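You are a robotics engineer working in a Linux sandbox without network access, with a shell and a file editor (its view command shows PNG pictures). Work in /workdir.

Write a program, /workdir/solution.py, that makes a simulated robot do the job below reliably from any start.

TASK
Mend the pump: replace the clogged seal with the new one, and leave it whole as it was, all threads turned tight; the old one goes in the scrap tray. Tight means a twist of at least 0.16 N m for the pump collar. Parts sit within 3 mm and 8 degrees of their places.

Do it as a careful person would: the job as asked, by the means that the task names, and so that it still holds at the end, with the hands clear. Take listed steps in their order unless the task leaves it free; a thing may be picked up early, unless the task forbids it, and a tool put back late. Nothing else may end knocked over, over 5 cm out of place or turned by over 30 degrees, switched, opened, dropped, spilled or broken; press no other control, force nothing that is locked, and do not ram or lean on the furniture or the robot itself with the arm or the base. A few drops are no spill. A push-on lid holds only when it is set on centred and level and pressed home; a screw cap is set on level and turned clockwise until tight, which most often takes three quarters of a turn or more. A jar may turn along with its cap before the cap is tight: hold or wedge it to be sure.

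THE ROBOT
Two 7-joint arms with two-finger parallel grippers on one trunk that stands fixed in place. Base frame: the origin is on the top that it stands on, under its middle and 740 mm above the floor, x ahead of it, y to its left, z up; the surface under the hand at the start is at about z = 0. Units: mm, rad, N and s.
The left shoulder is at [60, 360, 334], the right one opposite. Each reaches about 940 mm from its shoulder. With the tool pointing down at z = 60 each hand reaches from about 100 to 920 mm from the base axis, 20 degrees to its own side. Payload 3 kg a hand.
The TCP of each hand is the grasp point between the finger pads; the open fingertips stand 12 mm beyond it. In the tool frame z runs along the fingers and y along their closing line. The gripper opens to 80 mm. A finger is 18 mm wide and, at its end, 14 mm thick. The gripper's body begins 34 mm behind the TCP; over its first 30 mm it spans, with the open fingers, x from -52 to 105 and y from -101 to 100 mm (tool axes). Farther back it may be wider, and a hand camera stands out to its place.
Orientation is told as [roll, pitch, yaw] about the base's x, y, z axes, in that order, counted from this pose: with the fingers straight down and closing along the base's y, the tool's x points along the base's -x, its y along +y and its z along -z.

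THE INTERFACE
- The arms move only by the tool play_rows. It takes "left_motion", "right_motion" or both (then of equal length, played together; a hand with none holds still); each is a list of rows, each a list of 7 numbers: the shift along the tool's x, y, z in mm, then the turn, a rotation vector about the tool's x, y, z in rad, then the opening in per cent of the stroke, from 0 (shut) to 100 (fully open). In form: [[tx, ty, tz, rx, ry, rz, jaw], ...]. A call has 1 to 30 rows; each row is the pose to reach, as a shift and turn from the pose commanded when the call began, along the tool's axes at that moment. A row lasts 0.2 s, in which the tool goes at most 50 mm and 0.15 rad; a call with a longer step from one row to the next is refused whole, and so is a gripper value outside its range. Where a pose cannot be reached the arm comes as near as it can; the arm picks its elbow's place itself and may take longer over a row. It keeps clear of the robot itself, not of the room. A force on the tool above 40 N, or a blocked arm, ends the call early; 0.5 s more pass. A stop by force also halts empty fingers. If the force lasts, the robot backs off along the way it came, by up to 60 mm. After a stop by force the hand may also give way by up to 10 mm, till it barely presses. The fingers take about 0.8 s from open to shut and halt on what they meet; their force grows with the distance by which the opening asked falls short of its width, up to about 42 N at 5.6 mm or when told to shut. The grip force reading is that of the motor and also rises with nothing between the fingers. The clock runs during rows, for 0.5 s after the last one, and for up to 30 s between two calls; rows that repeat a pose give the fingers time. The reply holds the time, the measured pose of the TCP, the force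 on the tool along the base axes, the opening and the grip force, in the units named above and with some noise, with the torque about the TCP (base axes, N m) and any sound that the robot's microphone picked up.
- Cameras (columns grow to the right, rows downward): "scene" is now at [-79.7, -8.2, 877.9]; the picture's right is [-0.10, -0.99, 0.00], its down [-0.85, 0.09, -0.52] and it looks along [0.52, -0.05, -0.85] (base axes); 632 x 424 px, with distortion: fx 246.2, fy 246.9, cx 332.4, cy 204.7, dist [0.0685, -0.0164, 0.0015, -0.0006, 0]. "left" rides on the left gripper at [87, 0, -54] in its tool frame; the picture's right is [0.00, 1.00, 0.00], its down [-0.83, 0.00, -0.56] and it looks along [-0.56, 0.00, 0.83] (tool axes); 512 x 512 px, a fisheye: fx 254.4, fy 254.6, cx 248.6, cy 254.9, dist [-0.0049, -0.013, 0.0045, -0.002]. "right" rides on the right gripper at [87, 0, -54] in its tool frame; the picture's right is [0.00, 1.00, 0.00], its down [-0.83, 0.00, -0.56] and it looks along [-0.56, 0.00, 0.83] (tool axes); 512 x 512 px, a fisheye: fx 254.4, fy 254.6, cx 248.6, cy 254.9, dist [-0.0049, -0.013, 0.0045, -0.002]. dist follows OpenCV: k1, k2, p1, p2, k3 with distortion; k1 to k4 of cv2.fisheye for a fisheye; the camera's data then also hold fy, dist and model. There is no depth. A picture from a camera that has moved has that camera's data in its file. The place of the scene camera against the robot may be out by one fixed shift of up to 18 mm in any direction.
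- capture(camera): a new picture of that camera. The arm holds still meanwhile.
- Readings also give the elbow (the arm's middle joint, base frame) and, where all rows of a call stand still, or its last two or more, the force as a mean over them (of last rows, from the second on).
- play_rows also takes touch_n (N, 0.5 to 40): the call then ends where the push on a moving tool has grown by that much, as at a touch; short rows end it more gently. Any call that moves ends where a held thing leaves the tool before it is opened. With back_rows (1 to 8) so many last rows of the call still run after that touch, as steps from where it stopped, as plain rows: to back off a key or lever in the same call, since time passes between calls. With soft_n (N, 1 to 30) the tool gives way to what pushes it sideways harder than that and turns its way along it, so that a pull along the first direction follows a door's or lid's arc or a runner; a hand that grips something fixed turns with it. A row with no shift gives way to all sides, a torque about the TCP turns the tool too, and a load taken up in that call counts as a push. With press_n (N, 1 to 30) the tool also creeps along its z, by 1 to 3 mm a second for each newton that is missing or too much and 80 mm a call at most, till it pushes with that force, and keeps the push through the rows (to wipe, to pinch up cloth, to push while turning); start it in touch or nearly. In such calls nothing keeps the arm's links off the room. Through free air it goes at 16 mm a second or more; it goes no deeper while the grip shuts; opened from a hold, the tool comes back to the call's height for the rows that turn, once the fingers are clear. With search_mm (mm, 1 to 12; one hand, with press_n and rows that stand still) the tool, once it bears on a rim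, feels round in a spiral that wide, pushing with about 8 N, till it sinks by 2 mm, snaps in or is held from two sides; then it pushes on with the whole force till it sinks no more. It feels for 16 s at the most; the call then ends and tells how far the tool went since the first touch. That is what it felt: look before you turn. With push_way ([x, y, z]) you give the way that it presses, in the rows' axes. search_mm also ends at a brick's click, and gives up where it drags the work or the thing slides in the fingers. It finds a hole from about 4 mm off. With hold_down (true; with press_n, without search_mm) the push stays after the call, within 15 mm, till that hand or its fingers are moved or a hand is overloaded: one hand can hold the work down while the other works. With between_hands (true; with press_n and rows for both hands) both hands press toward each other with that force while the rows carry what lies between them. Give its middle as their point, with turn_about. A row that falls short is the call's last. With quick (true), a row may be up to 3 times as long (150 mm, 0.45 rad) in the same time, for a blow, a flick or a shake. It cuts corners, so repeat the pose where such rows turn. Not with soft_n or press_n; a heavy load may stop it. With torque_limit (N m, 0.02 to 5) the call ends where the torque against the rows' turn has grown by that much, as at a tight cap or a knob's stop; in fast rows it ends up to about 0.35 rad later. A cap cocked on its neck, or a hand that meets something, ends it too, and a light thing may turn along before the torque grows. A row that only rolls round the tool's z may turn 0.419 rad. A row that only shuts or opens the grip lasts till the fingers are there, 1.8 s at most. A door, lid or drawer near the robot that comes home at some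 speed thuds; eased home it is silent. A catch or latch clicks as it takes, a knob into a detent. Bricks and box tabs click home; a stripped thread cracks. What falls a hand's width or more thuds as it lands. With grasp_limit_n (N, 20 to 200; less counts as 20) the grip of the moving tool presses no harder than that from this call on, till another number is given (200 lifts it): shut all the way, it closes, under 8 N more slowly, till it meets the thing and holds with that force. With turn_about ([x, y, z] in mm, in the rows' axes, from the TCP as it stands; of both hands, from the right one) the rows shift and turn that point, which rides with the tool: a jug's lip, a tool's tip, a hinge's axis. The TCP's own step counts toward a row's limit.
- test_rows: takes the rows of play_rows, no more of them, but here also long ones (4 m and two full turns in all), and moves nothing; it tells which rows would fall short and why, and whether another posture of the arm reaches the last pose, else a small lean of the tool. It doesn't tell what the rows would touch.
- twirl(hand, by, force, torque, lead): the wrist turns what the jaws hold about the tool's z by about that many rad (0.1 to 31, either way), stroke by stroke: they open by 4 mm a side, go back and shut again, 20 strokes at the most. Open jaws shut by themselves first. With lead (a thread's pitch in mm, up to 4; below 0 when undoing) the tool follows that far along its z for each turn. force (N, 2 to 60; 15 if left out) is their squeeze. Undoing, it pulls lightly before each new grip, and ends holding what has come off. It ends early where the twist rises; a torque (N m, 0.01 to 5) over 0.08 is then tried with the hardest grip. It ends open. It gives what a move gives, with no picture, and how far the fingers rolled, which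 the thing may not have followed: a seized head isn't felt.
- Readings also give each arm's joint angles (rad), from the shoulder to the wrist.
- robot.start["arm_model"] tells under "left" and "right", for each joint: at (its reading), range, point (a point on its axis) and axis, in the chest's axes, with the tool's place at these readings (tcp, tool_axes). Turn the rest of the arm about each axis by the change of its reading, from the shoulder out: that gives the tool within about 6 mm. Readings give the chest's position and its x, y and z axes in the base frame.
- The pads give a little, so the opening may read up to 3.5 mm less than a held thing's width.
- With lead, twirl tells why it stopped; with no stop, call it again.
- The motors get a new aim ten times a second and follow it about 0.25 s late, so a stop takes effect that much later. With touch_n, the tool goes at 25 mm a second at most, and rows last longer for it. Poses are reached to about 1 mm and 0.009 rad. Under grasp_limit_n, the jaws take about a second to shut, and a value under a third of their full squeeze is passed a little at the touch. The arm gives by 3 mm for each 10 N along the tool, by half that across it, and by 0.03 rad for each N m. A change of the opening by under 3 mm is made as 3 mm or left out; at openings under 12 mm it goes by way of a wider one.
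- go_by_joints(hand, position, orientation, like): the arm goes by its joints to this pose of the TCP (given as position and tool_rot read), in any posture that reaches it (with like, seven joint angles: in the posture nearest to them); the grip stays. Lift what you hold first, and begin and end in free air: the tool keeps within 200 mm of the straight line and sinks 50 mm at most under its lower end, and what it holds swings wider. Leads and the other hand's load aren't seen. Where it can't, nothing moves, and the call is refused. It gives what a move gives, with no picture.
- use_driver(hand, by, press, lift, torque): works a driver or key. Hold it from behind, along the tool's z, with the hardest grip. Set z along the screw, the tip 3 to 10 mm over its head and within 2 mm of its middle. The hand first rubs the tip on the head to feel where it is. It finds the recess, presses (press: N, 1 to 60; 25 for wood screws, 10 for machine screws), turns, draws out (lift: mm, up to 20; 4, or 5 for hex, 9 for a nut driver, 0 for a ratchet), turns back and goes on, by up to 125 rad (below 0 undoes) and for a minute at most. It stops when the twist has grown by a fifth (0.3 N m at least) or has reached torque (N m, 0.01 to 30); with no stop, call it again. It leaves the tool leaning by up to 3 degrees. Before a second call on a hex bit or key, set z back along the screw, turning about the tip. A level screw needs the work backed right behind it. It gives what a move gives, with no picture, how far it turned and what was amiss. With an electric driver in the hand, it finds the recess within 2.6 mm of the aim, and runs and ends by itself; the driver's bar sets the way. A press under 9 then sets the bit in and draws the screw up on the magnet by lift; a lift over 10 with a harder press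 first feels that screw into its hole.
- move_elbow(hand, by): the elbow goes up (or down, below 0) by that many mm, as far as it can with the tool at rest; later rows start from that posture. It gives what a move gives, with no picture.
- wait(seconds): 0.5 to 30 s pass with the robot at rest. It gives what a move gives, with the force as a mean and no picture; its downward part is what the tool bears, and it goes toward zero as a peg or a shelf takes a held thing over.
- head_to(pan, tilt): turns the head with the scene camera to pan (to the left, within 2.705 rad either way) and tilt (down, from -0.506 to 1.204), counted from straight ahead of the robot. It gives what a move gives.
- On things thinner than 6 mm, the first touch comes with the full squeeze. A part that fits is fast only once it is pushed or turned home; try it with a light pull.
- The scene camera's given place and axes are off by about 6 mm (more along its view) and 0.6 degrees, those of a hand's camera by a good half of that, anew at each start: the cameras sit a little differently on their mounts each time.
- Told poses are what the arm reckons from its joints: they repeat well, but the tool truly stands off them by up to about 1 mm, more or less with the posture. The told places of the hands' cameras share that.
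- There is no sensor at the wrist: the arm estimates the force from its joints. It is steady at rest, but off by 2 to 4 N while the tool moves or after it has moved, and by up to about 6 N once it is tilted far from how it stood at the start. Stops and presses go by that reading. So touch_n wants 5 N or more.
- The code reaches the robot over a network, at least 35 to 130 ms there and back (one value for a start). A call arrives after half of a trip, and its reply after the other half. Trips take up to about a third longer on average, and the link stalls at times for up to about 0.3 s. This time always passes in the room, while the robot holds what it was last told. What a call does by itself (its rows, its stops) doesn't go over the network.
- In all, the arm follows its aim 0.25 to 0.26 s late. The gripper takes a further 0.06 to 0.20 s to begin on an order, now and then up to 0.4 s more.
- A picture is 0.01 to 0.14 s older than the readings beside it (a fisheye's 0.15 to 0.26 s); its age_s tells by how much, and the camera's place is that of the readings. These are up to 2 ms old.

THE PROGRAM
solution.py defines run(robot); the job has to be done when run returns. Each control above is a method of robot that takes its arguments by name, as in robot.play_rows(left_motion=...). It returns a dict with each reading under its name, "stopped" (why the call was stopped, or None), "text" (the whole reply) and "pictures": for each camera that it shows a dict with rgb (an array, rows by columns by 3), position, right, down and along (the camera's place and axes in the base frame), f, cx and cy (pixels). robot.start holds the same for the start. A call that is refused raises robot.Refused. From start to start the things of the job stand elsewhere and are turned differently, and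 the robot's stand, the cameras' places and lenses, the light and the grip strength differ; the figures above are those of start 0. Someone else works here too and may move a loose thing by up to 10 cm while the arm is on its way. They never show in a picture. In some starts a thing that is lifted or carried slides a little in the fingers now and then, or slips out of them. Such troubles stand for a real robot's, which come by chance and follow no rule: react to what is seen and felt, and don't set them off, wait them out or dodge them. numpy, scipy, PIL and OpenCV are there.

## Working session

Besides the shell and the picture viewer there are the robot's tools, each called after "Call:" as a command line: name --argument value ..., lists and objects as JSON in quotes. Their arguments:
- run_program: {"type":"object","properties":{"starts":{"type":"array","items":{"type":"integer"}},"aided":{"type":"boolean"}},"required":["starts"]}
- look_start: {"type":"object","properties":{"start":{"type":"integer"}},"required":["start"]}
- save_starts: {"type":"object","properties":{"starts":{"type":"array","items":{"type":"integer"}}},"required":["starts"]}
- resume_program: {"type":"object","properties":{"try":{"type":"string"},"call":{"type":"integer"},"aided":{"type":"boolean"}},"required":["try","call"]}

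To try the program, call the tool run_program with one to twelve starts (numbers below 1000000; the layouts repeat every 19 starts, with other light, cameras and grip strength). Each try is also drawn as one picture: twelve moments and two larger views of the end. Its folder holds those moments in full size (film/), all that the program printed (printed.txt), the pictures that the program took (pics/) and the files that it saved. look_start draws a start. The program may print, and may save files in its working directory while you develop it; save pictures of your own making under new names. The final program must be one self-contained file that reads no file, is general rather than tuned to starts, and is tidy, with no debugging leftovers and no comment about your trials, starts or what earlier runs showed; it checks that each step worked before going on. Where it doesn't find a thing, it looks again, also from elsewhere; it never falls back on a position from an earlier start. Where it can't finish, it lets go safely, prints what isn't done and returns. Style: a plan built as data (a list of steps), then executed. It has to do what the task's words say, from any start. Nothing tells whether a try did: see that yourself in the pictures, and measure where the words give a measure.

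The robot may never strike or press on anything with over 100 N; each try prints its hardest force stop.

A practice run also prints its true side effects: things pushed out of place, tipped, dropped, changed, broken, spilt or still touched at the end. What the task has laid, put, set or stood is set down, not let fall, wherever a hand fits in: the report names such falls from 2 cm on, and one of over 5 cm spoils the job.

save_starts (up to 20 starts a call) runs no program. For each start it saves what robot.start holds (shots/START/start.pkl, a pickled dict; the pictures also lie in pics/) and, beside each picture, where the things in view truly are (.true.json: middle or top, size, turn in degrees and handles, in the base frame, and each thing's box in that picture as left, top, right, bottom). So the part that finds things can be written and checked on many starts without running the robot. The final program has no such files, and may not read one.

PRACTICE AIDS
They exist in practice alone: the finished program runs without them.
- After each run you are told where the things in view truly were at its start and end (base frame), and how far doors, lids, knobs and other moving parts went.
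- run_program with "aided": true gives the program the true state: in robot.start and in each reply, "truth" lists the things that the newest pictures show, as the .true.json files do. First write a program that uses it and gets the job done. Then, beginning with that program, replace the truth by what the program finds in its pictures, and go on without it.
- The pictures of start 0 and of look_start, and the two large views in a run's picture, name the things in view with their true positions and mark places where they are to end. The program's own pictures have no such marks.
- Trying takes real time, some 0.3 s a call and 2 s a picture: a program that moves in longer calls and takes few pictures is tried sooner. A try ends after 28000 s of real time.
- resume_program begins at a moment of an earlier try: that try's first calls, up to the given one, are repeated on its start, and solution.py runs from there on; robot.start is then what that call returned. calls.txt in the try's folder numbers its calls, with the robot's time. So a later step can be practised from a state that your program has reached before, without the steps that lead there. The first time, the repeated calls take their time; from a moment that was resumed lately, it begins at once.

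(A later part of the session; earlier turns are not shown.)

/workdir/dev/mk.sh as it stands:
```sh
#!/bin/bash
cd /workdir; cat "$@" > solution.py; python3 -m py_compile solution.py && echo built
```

```bash
cd /workdir; ls; ls src runs tmp dev; wc -l src/*; cat mk.sh
```

```text
__pycache__
dev
mk.sh
pics
runs
shots
solution.py
src
start0
tmp
dev:
cam.py
e1.py
e10.py
e11.py
e12.py
e2.py
e3.py
e4.py
e5.py
e6.py
e7.py
e8.py
e9.py
k2.py
kin.py
lay.py
lib0.py
mk.sh

runs:
002_start1
003_start2
004_start2
005_start2
006_start2
007_start2
008_start2
009_start2
010_start2
011_start2
012_start2
013_start2
014_start2
015_start9
016_start2

src:
a_head.py
b_arm.py
c_room.py
d_plan.py
e_body.py
f_aided.py
g_job.py

tmp:
hm.py
m1.png
m2.png
mont.py
o1.txt
o2.txt
off.py
ov.py
s1.py
s2.py
t1.py
t2.py
t3.py
t4.py
t5.py
t6.py
t7.py
t8.py
t9.py
viz.py
   80 src/a_head.py
  132 src/b_arm.py
  106 src/c_room.py
  275 src/d_plan.py
  113 src/e_body.py
   53 src/f_aided.py
  343 src/g_job.py
 1102 total
#!/bin/bash
cd /workdir; cat src/a_head.py src/b_arm.py src/c_room.py src/d_plan.py src/e_body.py "$@" src/g_job.py > solution.py; python3 -m py_compile solution.py && wc -l solution.py
```

```bash
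cd /workdir; cat src/a_head.py src/b_arm.py
```

```text
"""Mend the pump: take it apart, scrap the clogged seal, fit the new one and rebuild it.

Lengths are in mm, angles in rad and forces in N; places are in the robot's base frame.
"""
import itertools
import math
from dataclasses import dataclass, field, replace

import cv2
import numpy as np
from scipy import ndimage, optimize
from scipy.spatial.transform import Rotation

HANDS = ("left", "right")
UP = np.array([0.0, 0.0, 1.0])
DEG = math.pi / 180


class Trouble(Exception):
    """A step did not work; the text says how."""


# ------------------------------------------------------------------ geometry

def unit(v):
    v = np.asarray(v, float)
    return v / np.linalg.norm(v, axis=-1, keepdims=True)


def wrap(angle):
    return (angle + math.pi) % math.tau - math.pi


def turned(vector):
    return Rotation.from_rotvec(vector).as_matrix()


def about_z(angle):
    return turned(np.multiply.outer(angle, UP))


def facing(yaw, pitch=0.0, roll=0.0):
    """Tool axes with the camera toward yaw; pitch lowers the camera, roll slants the closing line."""
    angles = np.stack(np.broadcast_arrays(pitch, roll, yaw), -1)
    return Rotation.from_euler("yxz", angles).as_matrix() * [1, -1, -1]


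def combinations(*values):
    return np.array(list(itertools.product(*values)), float).T


def box_distance(points, middle, half, yaw=0.0, rounding=0.0):
    out = np.abs((points - middle) @ about_z(yaw)) - half + rounding
    return np.linalg.norm(np.maximum(out, 0), axis=-1) + np.minimum(out.max(-1), 0) - rounding


def rod_distance(points, start, end, radius):
    way = np.subtract(end, start)
    share = np.clip((points - start) @ way / (way @ way), 0, 1)
    return np.linalg.norm(points - start - share[..., None] * way, axis=-1) - radius


def column_distance(points, place, radius, top):
    side = np.hypot(points[..., 0] - place[0], points[..., 1] - place[1]) - radius
    above = points[..., 2] - top
    return np.hypot(np.maximum(side, 0), np.maximum(above, 0)) + np.minimum(np.maximum(side, above), 0)


def gaps(balls, others):
    """Least gap between each set of balls (x, y, z, radius) and each of the other sets."""
    flat = others.reshape(-1, 4).astype(np.float32)
    least = []
    for chunk in np.array_split(balls.astype(np.float32), 1 + len(balls) * len(others) // 400):
        own = chunk.reshape(-1, 4)
        square = (own[:, :3] ** 2).sum(1)[:, None] + (flat[:, :3] ** 2).sum(1) - 2 * own[:, :3] @ flat[:, :3].T
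        gap = np.sqrt(np.maximum(square, 0)) - own[:, 3:] - flat[:, 3]
        least.append(gap.reshape(len(chunk), balls.shape[1], len(others), others.shape[1]).min((1, 3)))
    return np.concatenate(least)


# ------------------------------------------------------------------ the arms

GRIPPER = np.array(
    [(x, y, z, 20) for x in (-11, 11) for y in np.linspace(-83, 83, 7) for z in (-53, -86)]
    + [(-37, y, z, 16) for y in (-6, 6) for z in (-57, -70)]
    + [(48, 0, -76, 12), (68, 0, -72, 13), (88, 0, -62, 20), (97, 0, -67, 20)]
    + [(0, y, -137, 33) for y in (-62, 62)], float)
FINGER = np.array([(0, 7, 3, 9), (0, 11, -10, 11), (0, 16, -24, 12)], float)
JOINT_SPARE = np.array([0.15, 0.15, 0.15, 0.07, 0.15, 0.12, 0.15])


def gripper_balls(opening):
    """The gripper as balls in the tool's axes; the fingers come last."""
    finger = FINGER + [0, opening / 2, 0, 0]
    return np.vstack([GRIPPER, finger, finger * [1, -1, 1, 1]])


def posed(balls, position, axes):
    """Balls given in the tool's axes, for each of the tool's poses."""
    middles = balls[:, :3] @ axes.swapaxes(-1, -2) + position[:, None]
    return np.concatenate([middles, np.broadcast_to(balls[:, 3:], middles.shape[:2] + (1,))], -1)


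class Arm:
    """Kinematics and outline of one arm; the methods take a batch of postures."""

    def __init__(self, model, chest):
        self.at, self.range = np.array(model["at"]), np.array(model["range"])
        self.point, self.axis = np.array(model["point"]) + chest, unit(model["axis"])
        self.tcp = np.array(model["tcp"]) + chest
        self.axes = Rotation.from_matrix(np.array(model["tool_axes"]).T).as_matrix()
        self.crosses = [np.cross(np.eye(3), axis) for axis in self.axis]
        self.shoulder, upper, elbow, wrist = self.point[1:5]
        self.side = np.sign(self.shoulder[1])
        upper = unit(upper - self.shoulder)
        fore = self.axis[4] * np.sign(self.axis[4] @ (wrist - elbow))
        inward, tool = -self.side * self.axis[5], self.axes[:, 2]
        rods = [
            (1, self.shoulder, -230 * UP, -60 * UP, 62, 4),
            (2, self.shoulder, -72 * self.axis[1], 72 * self.axis[1], 60, 3),
            (2, self.shoulder, 70 * upper, 230 * upper, 60, 4),
            (3, elbow, -62 * self.axis[3], 62 * self.axis[3], 58, 3),
            (4, wrist, -330 * fore, -210 * fore, 58, 3),
            (5, wrist, 55 * inward - 170 * fore, 75 * inward - 110 * fore, 36, 2),
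            (5, wrist, 85 * inward - 60 * fore, 85 * inward, 42, 2),
            (6, wrist, 45 * inward, 0 * inward, 52, 2),
            (6, self.tcp, -259 * tool, -259 * tool, 42, 1),
            (6, self.tcp, -217 * tool, -140 * tool, 48, 3)]
        self.link = np.array([rod[0] for rod in rods for _ in range(rod[-1])])
        self.middle = np.vstack([at + np.linspace(a, b, n) for _, at, a, b, _, n in rods])
        self.radius = np.array([radius for *_, radius, n in rods for _ in range(n)], float)

    def frames(self, q):
        axes, origins = np.empty((len(q), 8, 3, 3)), np.zeros((len(q), 8, 3))
        axes[:, 0] = np.eye(3)
        for i, cross in enumerate(self.crosses):
            angle = (q[:, i] - self.at[i])[:, None, None]
            axes[:, i + 1] = axes[:, i] @ (np.eye(3) + np.sin(angle) * cross + (1 - np.cos(angle)) * (cross @ cross))
            origins[:, i + 1] = origins[:, i] + (axes[:, i] - axes[:, i + 1]) @ self.point[i]
        return axes, origins

    def tool(self, q):
        axes, origins = self.frames(q)
        return axes[:, 7] @ self.tcp + origins[:, 7], axes[:, 7] @ self.axes

    def balls(self, q, hand):
        """The outline of the arm, followed by the given balls that ride on its tool."""
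        axes, origins = self.frames(q)
        middles = np.einsum("nkij,kj->nki", axes[:, self.link], self.middle) + origins[:, self.link]
        arm = np.concatenate([middles, np.broadcast_to(self.radius[:, None], middles.shape[:2] + (1,))], -1)
        return np.concatenate([arm, posed(hand, axes[:, 7] @ self.tcp + origins[:, 7], axes[:, 7] @ self.axes)], 1)

    def spare(self, q):
        """How far the joints stay from the limits that are kept to."""
        return (np.minimum(q - self.range[:, 0], self.range[:, 1] - q) - JOINT_SPARE).min(-1)

    def solve(self, position, axes, q, rounds=8, keep=None):
        """Move the postures q to the poses by the least joint motion; tell which got there.

        With keep, the joints stay that much inside the limits that are kept to.
        """
        q, error = np.array(q, float), np.full(len(q), np.inf)
        position, axes = np.broadcast_to(position, (len(q), 3)), np.broadcast_to(axes, (len(q), 3, 3))
        inside = JOINT_SPARE + (-np.inf if keep is None else keep)
        low, high = self.range[:, 0] + inside, self.range[:, 1] - inside
        busy = np.arange(len(q))
        for _ in range(rounds):
            links, origins = self.frames(q[busy])
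            tcp = links[:, 7] @ self.tcp + origins[:, 7]
            twist = Rotation.from_matrix(axes[busy] @ (links[:, 7] @ self.axes).swapaxes(1, 2)).as_rotvec()
            miss = np.hstack([(position[busy] - tcp) / 300, twist])
            error[busy] = np.abs(miss).max(1)
            ways = np.einsum("nkij,kj->nki", links[:, :7], self.axis)
            points = np.einsum("nkij,kj->nki", links[:, :7], self.point) + origins[:, :7]
            jacobian = np.concatenate([np.cross(ways, tcp[:, None] - points) / 300, ways], 2)
            for _ in range(1 if keep is None else 2):
                square = jacobian.swapaxes(1, 2) @ jacobian + 3e-4 * np.eye(6)
                step = (jacobian @ np.linalg.solve(square, miss[..., None]))[..., 0]
                jacobian[((q[busy] <= low) & (step < 0)) | ((q[busy] >= high) & (step > 0))] = 0
            step *= 0.45 / np.maximum(np.abs(step).max(1, keepdims=True), 0.45)
            q[busy] = np.clip(q[busy] + step, low, high)
            busy = busy[error[busy] > 1e-3]
            if not len(busy):
                break
        return q, error < 2e-3

    def postures(self, position, axes, random):
        """One posture for each pose, sought from a random elbow and wrist."""
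        n = len(axes)
        wrist = position - 207 * axes[:, :, 2] - self.shoulder
        heading = -self.side * np.arctan2(wrist[:, 1], wrist[:, 0])
        swing = random.normal(0, 0.6, n)
        roll = np.where(random.random(n) < 0.6, random.normal(0, 0.6, n), random.uniform(-2.6, 2.6, n))
        q = np.column_stack([heading + swing, random.normal(0, 0.3, n), -swing, np.full(n, 2.6),
                             roll, 0.9 - 0.25 * np.abs(roll), np.zeros(n)])
        left = self.tool(q)[1].swapaxes(1, 2) @ axes
        spin = np.arctan2(left[:, 1, 0] - left[:, 0, 1], left[:, 0, 0] + left[:, 1, 1])
        centre = self.range[6].mean()
        q[:, 6] = centre + wrap(spin * (self.axis[6] @ self.axes[:, 2]) - centre + random.normal(0, 0.3, n))
        return self.solve(position, axes, q, rounds=30, keep=0.06)

    def follow(self, q, shift, spin=0.0, steps=4):
        """The postures along a straight shift and a turn about the vertical, and where they are sound."""
        position, axes = self.tool(q)
        path, sound = [q], [np.ones(len(q), bool)]
        for share in np.linspace(0, 1, steps + 1)[1:]:
            q, there = self.solve(position + share * shift, about_z(share * spin) @ axes, q)
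            sound.append(sound[-1] & there & (self.spare(q) > 0) & (np.abs(q - path[-1]).max(1) < 0.8))
            path.append(q)
        return np.stack(path, 1), np.stack(sound, 1)
```

```bash
cd /workdir; cat src/c_room.py src/d_plan.py
```

```text
# ------------------------------------------------------------------ the things

@dataclass(frozen=True)
class Part:
    """A round part of the pump; its heights count from its underside."""
    rings: tuple         # (radius, from, to) of each cylinder that it is made of
    grip: float          # height of the TCP in a grasp
    seat: float          # height of its underside over the table when it is in the pump
    squeeze: float
    spout: float = 0.0   # how far a spout stands out from the axis

    @property
    def radius(self):
        return max(ring[0] for ring in self.rings)

    @property
    def height(self):
        return self.rings[-1][2]

    @property
    def opening(self):
        return 2 * self.radius + 16


SEAL = Part(((8.5, 0, 6), (13, 6, 16)), grip=20.0, seat=101, squeeze=20)
PARTS = {
    "head": Part(((14, 0, 14), (17, 14, 22)), grip=18.5, seat=143, squeeze=200, spout=52),
    "spring": Part(((9, 0, 22),), grip=16.0, seat=120, squeeze=20),
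    "collar": Part(((21.5, 0, 40),), grip=41.0, seat=80, squeeze=200),
    "old seal": SEAL,
    "new seal": SEAL,
}
JUG_HALF = np.array([55, 55, 36.0])
TRAY_HALF, TRAY_FLOOR = np.array([55, 45, 12.5]), 4.0
LEAFLET_WIDTH, LEAFLET_DEPTH, LEAFLET_HEIGHT = 420.0, 193.0, 265.0
PLUNGER_TOP, PLUNGER_PLAY = 152.0, 28.0
WALL = 550.0             # nothing of the robot goes farther ahead than this
THREAD_PITCH, THREAD_LENGTH = 3.0, 9.0


@dataclass
class Thing:
    place: np.ndarray    # the middle of its underside
    yaw: float = 0.0


@dataclass
class Room:
    """What stands where, and how much room that leaves."""
    things: dict = field(default_factory=dict)

    def without(self, name):
        return Room({key: thing for key, thing in self.things.items() if key != name})

    def distances(self, name, points):
        """Distance of the points from one thing, less the berth that it is given."""
        place, yaw = self.things[name].place, self.things[name].yaw
        if name == "jug":
            body = box_distance(points, place + JUG_HALF * UP, JUG_HALF, yaw, 10)
            frame = box_distance(points, place, (64, 64, 18), yaw)
            tabs = box_distance(points, place, (14, 84, 6), yaw)
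            return np.min([body, frame, tabs, column_distance(points, place, 30, 78)], 0) - 4
        if name == "plunger":
            return np.minimum(column_distance(points, place, 22, 120), column_distance(points, place, 5, PLUNGER_TOP))
        if name == "tray":
            return box_distance(points, place + TRAY_HALF * UP, TRAY_HALF, yaw) - 6
        if name == "leaflet":
            x, y, z = np.moveaxis((points - place) @ about_z(yaw), -1, 0)
            face = (z * LEAFLET_DEPTH - (x + LEAFLET_DEPTH / 2) * LEAFLET_HEIGHT) / math.hypot(LEAFLET_DEPTH, LEAFLET_HEIGHT)
            out = np.stack([face, np.abs(y) - LEAFLET_WIDTH / 2, z - LEAFLET_HEIGHT, x - LEAFLET_DEPTH / 2], -1)
            out = np.concatenate([out[..., :1], np.linalg.norm(np.maximum(out[..., 1:], 0), axis=-1, keepdims=True)], -1)
            beyond = np.maximum(-LEAFLET_DEPTH / 2 - x, 0)
            return np.max([out[..., 0], np.hypot(out[..., 1], beyond)], 0) - 16
        if name == "unseen":
            return points[..., 2] - place[2]
        part = PARTS[name]
        top = place + part.height * UP
        distance = column_distance(points, place, part.radius, top[2])
        if part.spout:
            tip = top + about_z(yaw) @ [part.spout - 5, 0, -5]
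            distance = np.minimum(distance, rod_distance(points, top - 5 * UP, tip, 7))
        return distance - 4

    @staticmethod
    def robot_distance(points):
        """Distance from the camera post and the feet of the arms."""
        side = np.abs(points * [0, 1, 0]) + points * [1, 0, 1]
        return np.min([box_distance(side, (0, 0, 92), (70, 28, 13)), box_distance(side, (0, 0, 40), (42, 37, 48)),
                       column_distance(side, (0, 0), 51, 40), rod_distance(side, (-8, 0, 100), (-160, 0, 820), 21),
                       rod_distance(side, (-160, 0, 850), (-110, 0, 860), 80),
                       box_distance(side, (20, 360, 0), (115, 95, 22), rounding=15),
                       box_distance(side, (20, 360, 0), (110, 78, 110), rounding=45)], 0) - 10

    def slack(self, balls, touch=(), loose=0):
        """Room to spare round each set of balls; the last `loose` balls may meet the things in touch."""
        points, radii = balls[..., :3], balls[..., 3]
        spare = {name: self.distances(name, points) for name in self.things}
        spare.update(table=points[..., 2] - 2, wall=WALL - points[..., 0])
        least = self.robot_distance(points)
        for name, distance in spare.items():
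            if name in touch:
                distance[:, distance.shape[1] - loose:] = np.inf
            least = np.minimum(least, distance)
        return (least - radii).min(1)


# ------------------------------------------------------------------ planning of poses and ways

YAWS = np.arange(0, 360, 5) * DEG
SPOUT_YAWS = YAWS[np.abs(np.cos(YAWS)) > 0.75]    # those that keep the fingers off a spout at yaw 0
PITCHES = np.array([0, -15, 15, -30, -42, -51]) * DEG
REST = np.array([0.64, -0.87, -0.79, 2.43, -0.58, 1.43, 0.16])    # either arm, out of the way with its tool down
HOVER = 45.0             # how far over a grasp or a set-down the hand stops to look
PUMP = ("plunger", "head", "spring", "collar", "old seal", "new seal")


@dataclass
class Station:
    """A pose for one hand, with the postures from there out into free air."""
    hand: str
    point: np.ndarray
    axes: np.ndarray
    path: np.ndarray
    cost: float
    sweep: float = 0.0   # how far the hand can turn anticlockwise there


def other(hand):
    return HANDS[hand == "left"]


def part_balls(part, yaw):
    """Balls round an upright part, counted from the place of the TCP in a grasp."""
    balls = [(0, 0, part.height / 2 - part.grip, math.hypot(part.radius, part.height / 2))]
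    if part.spout:
        balls += [(r * math.cos(yaw), r * math.sin(yaw), 0, 9) for r in (part.spout - 20, part.spout - 6)]
    return np.array(balls, float)


class Planner:
    """Finds poses and ways that keep the arms off the things and off each other."""

    def __init__(self, start, room):
        self.room, self.random = room, np.random.default_rng(0)
        self.arms = {hand: Arm(start["arm_model"][hand], np.array(start["chest position"])) for hand in HANDS}

    def slack(self, hand, q, balls, touch=(), beside=None):
        """Room to spare in each posture, with the other arm at rest or in the posture beside."""
        arm = self.arms[hand]
        outline = arm.balls(q, balls)
        beside = REST if beside is None else beside
        neighbour = self.arms[other(hand)].balls(beside[None], gripper_balls(50))
        column, moving = outline[:1, arm.link.size * 0:4], outline[:, np.sum(arm.link <= 2):]
        wrist = outline[:, np.sum(arm.link <= 4):]
        barrel = outline[:, 4:7]
        own = np.linalg.norm(wrist[:, :, None, :3] - barrel[:, None, :, :3], axis=-1) - wrist[:, :, None, 3] - barrel[:, None, :, 3]
        return np.min([self.room.slack(moving, touch, len(balls) - len(GRIPPER)), gaps(outline, neighbour)[:, 0] - 12,
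                       gaps(wrist, column)[:, 0] - 10, own.min((1, 2)) - 10], 0)

    def stations(self, hand, points, axes, costs, balls, touch, ways_out, tries=400):
        """The sound ones among the poses, cheapest first.

        Each of ways_out is a rise and a retreat along the tool, made one after the other.
        """
        arm, points = self.arms[hand], np.broadcast_to(points, (len(axes), 3))
        costs = np.broadcast_to(costs, len(axes))
        chosen = np.flatnonzero(self.room.slack(posed(balls, points, axes), touch, len(balls) - len(GRIPPER)) > 0)
        if not len(chosen):
            return []
        chosen = np.resize(self.random.permutation(chosen), tries)
        q, sound = arm.postures(points[chosen], axes[chosen], self.random)
        path = q[:, None]
        for rise, retreat in ways_out:
            chosen, path = chosen[sound], path[sound]
            if not len(chosen):
                return []
            more, sound = arm.follow(path[:, -1], rise * UP - retreat * axes[chosen, :, 2], steps=2)
            path, sound = np.concatenate([path, more[:, 1:]], 1), sound[:, -1]
        chosen, path = chosen[sound], path[sound]
        if not len(chosen):
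            return []
        distinct = np.unique(np.column_stack([chosen, np.round(path[:, 0, :5] / 0.4)]), axis=0, return_index=True)[1]
        chosen, path = chosen[distinct], path[distinct]
        slack = self.slack(hand, path.reshape(-1, 7), balls, touch).reshape(len(path), -1).min(1)
        cost = costs[chosen] + np.maximum(15 - slack, 0) + self.strain(hand, path)
        return [Station(hand, points[chosen[i]], axes[chosen[i]], path[i], cost[i]) for i in np.argsort(cost) if slack[i] > 0]

    def strain(self, hand, path):
        """The cost of postures near the joints' limits, with a low elbow or with a rolled forearm."""
        arm, q = self.arms[hand], path[:, 0]
        axes, origins = arm.frames(q)
        elbow = axes[:, 3] @ arm.point[3] + origins[:, 3]
        return (60 * np.maximum(0.12 - arm.spare(path).min(1), 0) + np.maximum(630 - elbow[:, 2], 0) / 15
                + np.maximum(-60 - elbow[:, 0], 0) / 8 + 2 * np.abs(q[:, 4]) + 1.5 * np.abs(q[:, 2]))

    def grasps(self, hand, name, pitch, roll=0.0):
        """Stations at which the hand can take an upright part."""
        part, thing = PARTS[name], self.room.things[name]
        yaws = SPOUT_YAWS if part.spout else YAWS
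        point = thing.place + grip_height(part, pitch, roll) * UP
        touch = PUMP if thing.place[2] > 50 else (name, "table", "tray")[:2 + (thing.place[2] > 2)]
        rise = max(HOVER, PLUNGER_TOP + 12 - thing.place[2]) if thing.place[2] > 50 else HOVER
        return self.stations(hand, point, facing(thing.yaw + yaws, pitch, roll), tilt_cost(pitch, roll),
                             gripper_balls(part.opening), touch, [(rise, 0)])

    def set_downs(self, hand, name, goal, axes, offset, yaw):
        """Stations at which a held part can be put at its goal.

        The axes are the tool's, the offset is from the part's underside to the TCP, and the yaw is the
        part's, all as they are while it is upright in the hand.
        """
        part, jug = PARTS[name], self.room.things["jug"]
        places, touch, rise, costs = jug.place[None] + part.seat * UP, PUMP + ("jug",), PLUNGER_TOP + 12 - part.seat, np.zeros(1)
        if goal == "tray":
            places, touch, rise = self.room.things["tray"].place[None] + TRAY_FLOOR * UP, ("tray", "table"), HOVER
        elif goal == "table":
            (places, costs), touch, rise = self.free_places(name), ("table",), HOVER
        turns = np.array([jug.yaw + math.pi - yaw]) if goal == "pump" and part.spout else YAWS
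        index, turn = combinations(range(len(places)), turns[::1 + (goal == "table")])
        index, turn = index.astype(int), about_z(turn)
        load = part_balls(part, yaw)
        load[:, :3] = (load[:, :3] + part.grip * UP - offset) @ axes
        balls = np.vstack([gripper_balls(part.opening), load])
        room, self.room = self.room, self.room.without(name)
        try:
            return self.stations(hand, places[index] + turn @ offset, turn @ axes, costs[index], balls, touch + (name,),
                                 [(max(rise, HOVER), 0)], tries=int(np.clip(12 * len(index), 150, 900)))
        finally:
            self.room = room

    def free_places(self, name):
        """Places on the table with room for a part, and what each costs."""
        part, jug = PARTS[name], self.room.things["jug"]
        x, y = combinations(np.arange(90, 440, 15), np.arange(-300, 301, 15))
        places = np.column_stack([x, y, np.zeros(len(x))])
        room = self.room.without(name)
        spare = np.min([room.distances(thing, places + 10 * UP) for thing in room.things]
                       + [room.robot_distance(places + 10 * UP)], 0) - max(part.radius, part.spout - 15)
        costs = np.linalg.norm(places - jug.place, axis=1) / 12 + np.maximum(60 - spare, 0) / 3
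        best = [i for i in np.argsort(costs) if spare[i] > 28][:250]
        return places[best], costs[best]

    def transfer(self, name, goal, postures):
        """The best grasp from which a part can be brought to its goal, or None."""
        part, thing = PARTS[name], self.room.things[name]
        leans = [(pitch, 0.0) for pitch in PITCHES]
        if goal == "table":
            leans += [(pitch, roll * DEG) for roll in (10, -10, 16, -16) for pitch in PITCHES[:4]]
        best, least = None, np.inf
        for pitch, roll in leans[:1] if name == "collar" and goal == "pump" else leans:
            if least < tilt_cost(pitch, roll) + 20:
                continue
            for hand in HANDS:
                grasps = self.grasps(hand, name, pitch, roll)
                for grasp in grasps:
                    grasp.cost += np.abs(grasp.path[-1] - postures[hand]).max()
                grasps.sort(key=lambda station: station.cost)
                for grasp in grasps[:4 if part.spout else 1]:
                    ends = self.set_downs(hand, name, goal, grasp.axes, grasp.point - thing.place, thing.yaw)
                    if ends and grasp.cost + ends[0].cost < least:
                        best, least = grasp, grasp.cost + ends[0].cost
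        return best

    def strokes(self, hand):
        """The station on the collar from which the hand can turn it farthest, or None."""
        arm, part = self.arms[hand], PARTS["collar"]
        point = self.room.things["jug"].place + (part.seat + part.grip) * UP
        balls, rise, step = gripper_balls(part.opening), PLUNGER_TOP + 12 - part.seat, 0.25
        found = self.stations(hand, point, facing(YAWS), 0, balls, PUMP, [(rise, 0)], tries=250)
        if not found:
            return None
        sound = True
        for end in (0, -1):
            path, fine = arm.follow(np.array([station.path[end] for station in found]), np.zeros(3), 16 * step, 16)
            roomy = self.slack(hand, path.reshape(-1, 7), balls, PUMP).reshape(len(path), -1) > 0
            sound = sound & fine & roomy & (arm.spare(path) > 0.03)
        sweeps = (np.cumprod(sound, 1).sum(1) - 1) * step
        best = np.argmin([station.cost + 60 / max(sweep, 0.01) for station, sweep in zip(found, sweeps)])
        return replace(found[best], sweep=sweeps[best], cost=found[best].cost + 60 / max(sweeps[best], 0.01))

    def pulls(self):
        """Pairs of stations, best first: one hand pulls the head off while the other holds the jug down."""
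        things, part = self.room.things, PARTS["head"]
        head, jug, pairs = things["head"], things["jug"], []
        x, y, yaw, pitch, roll = combinations(*[(-38, -19, 0, 19, 38)] * 2, YAWS[::4], np.array([-58, -45, -30, 30, 45]) * DEG,
                                              np.array([-45, -25, 0, 25, 45]) * DEG)
        press = facing(yaw, pitch, roll)
        tips = jug.place + np.column_stack([x, y, np.full(len(x), 83)]) @ about_z(jug.yaw).T - 3 * press[:, :, 2]
        lean = 15 * (1 + press[:, 2, 2])
        for hand in HANDS:
            yaws, pitches = combinations(SPOUT_YAWS, PITCHES)
            pullers = self.stations(hand, head.place + part.grip * UP, facing(head.yaw + yaws, pitches), tilt_cost(pitches, 0) / 2,
                                    gripper_balls(part.opening), PUMP, [(PLUNGER_PLAY, 0), (30, 0)], tries=1500)[:100]
            things["head"] = Thing(head.place + PLUNGER_PLAY * UP, head.yaw)
            holders = self.stations(other(hand), tips, press, lean, gripper_balls(0), ("jug",), [(14, 0), (20, 40)], tries=4000)[:250]
            things["head"] = head
            if not pullers or not holders:
                continue
            upper, lower = (np.array([station.path for station in stations]) for stations in (pullers, holders))
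            gap = np.min([gaps(self.arms[hand].balls(upper[:, i], gripper_balls(34)), self.arms[other(hand)].balls(lower[:, k], gripper_balls(0)))
                          for i, k in ((2, 0), (2, 2), (2, 4), (4, 0))], 0)
            cost = np.add.outer([s.cost for s in pullers], [s.cost for s in holders]) + np.maximum(35 - gap, 0)
            pairs += [(cost[i, k], pullers[i], holders[k]) for i, k in np.argwhere(gap > 12)]
        return [pair[1:] for pair in sorted(pairs, key=lambda pair: pair[0])[:20]]

    def route(self, hand, start, goal, balls, beside):
        """Postures that lead from start to goal through free air, as low as may be; None if there are none."""
        arm = self.arms[hand]
        floor = min(0, self.slack(hand, np.array([start, goal]), balls, beside=beside).min()) - 1

        def advance(a, b):
            """How far each line from a posture of a to one of b is free, as a share of it."""
            shares = np.linspace(0, 1, 2 + int(np.abs(b - a).max() / 0.05))
            lines = a[:, None] + shares[:, None] * (b - a)[:, None]
            free = self.slack(hand, lines.reshape(-1, 7), balls, beside=beside).reshape(len(lines), -1) > floor
            return shares[np.maximum(np.cumprod(free, 1).sum(1) - 1, 0)]

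        def clear(a, b):
            return advance(a[None], b[None])[0] == 1

        def rise(q):
            path, sound = arm.follow(q[None], 320 * UP, steps=8)
            path = path[0, sound[0]]
            return path[:1 + np.cumprod(advance(path[:-1], path[1:]) == 1).sum()] if len(path) > 1 else path

        if clear(start, goal):
            return [goal]
        outs, ins = rise(start), rise(goal)
        for i, k in sorted(itertools.product(range(0, len(outs)), range(0, len(ins))), key=sum)[1:30]:
            if clear(outs[i], ins[k]):
                way = [*outs[:i + 1], *ins[k::-1]]
                break
        else:
            way = self.explore(arm, outs, ins, advance)
        if way is None:
            return None
        short = [way.pop(0)]
        while way:
            reach = next(n for n in range(len(way) - 1, -1, -1) if n == 0 or clear(short[-1], way[n]))
            short.append(way[reach])
            way = way[reach + 1:]
        return short[1:]

    def explore(self, arm, outs, ins, advance):
        """Grow a tree of free postures from each of two chains until they meet; return the way through."""
        trees = [[chain, np.arange(len(chain)) - 1] for chain in (outs, ins)]
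        low = np.maximum(np.minimum(outs[0], ins[0]) - 0.9, arm.range[:, 0] + JOINT_SPARE)
        high = np.minimum(np.maximum(outs[0], ins[0]) + 0.9, arm.range[:, 1] - JOINT_SPARE)

        def grow(tree, aims, stride):
            nearest = np.linalg.norm(aims[:, None] - tree[0], axis=2).argmin(1)
            way = aims - tree[0][nearest]
            way *= stride / np.maximum(np.abs(way).max(1, keepdims=True), stride)
            share = advance(tree[0][nearest], tree[0][nearest] + way)
            fresh = tree[0][nearest] + share[:, None] * way
            tree[:] = np.vstack([tree[0], fresh]), np.r_[tree[1], nearest]
            return fresh

        def branch(tree, index):
            return [] if index < 0 else branch(tree, tree[1][index]) + [tree[0][index]]

        for turn in range(80):
            own, far = trees[turn % 2], trees[1 - turn % 2]
            fresh = grow(own, self.random.uniform(low, high, (16, 7)), 0.7)
            met = np.flatnonzero(np.abs(grow(far, fresh, 1.5) - fresh).max(1) < 1e-6)
            if len(met):
                first, second = (branch(tree, len(tree[0]) - len(fresh) + met[0]) for tree in trees)
                return first + second[-2::-1]
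        return None


def grip_height(part, pitch, roll):
    """Height of the TCP over a part's underside that keeps the leaning fingertips off the table."""
    tips = 12 * math.cos(pitch) * math.cos(roll) + 9 * abs(math.sin(pitch)) + (part.radius + 19) * abs(math.sin(roll))
    return max(part.grip, tips + 1.5)


def tilt_cost(pitch, roll):
    return (0.6 * np.abs(pitch) + 5 * np.abs(roll)) / DEG
```

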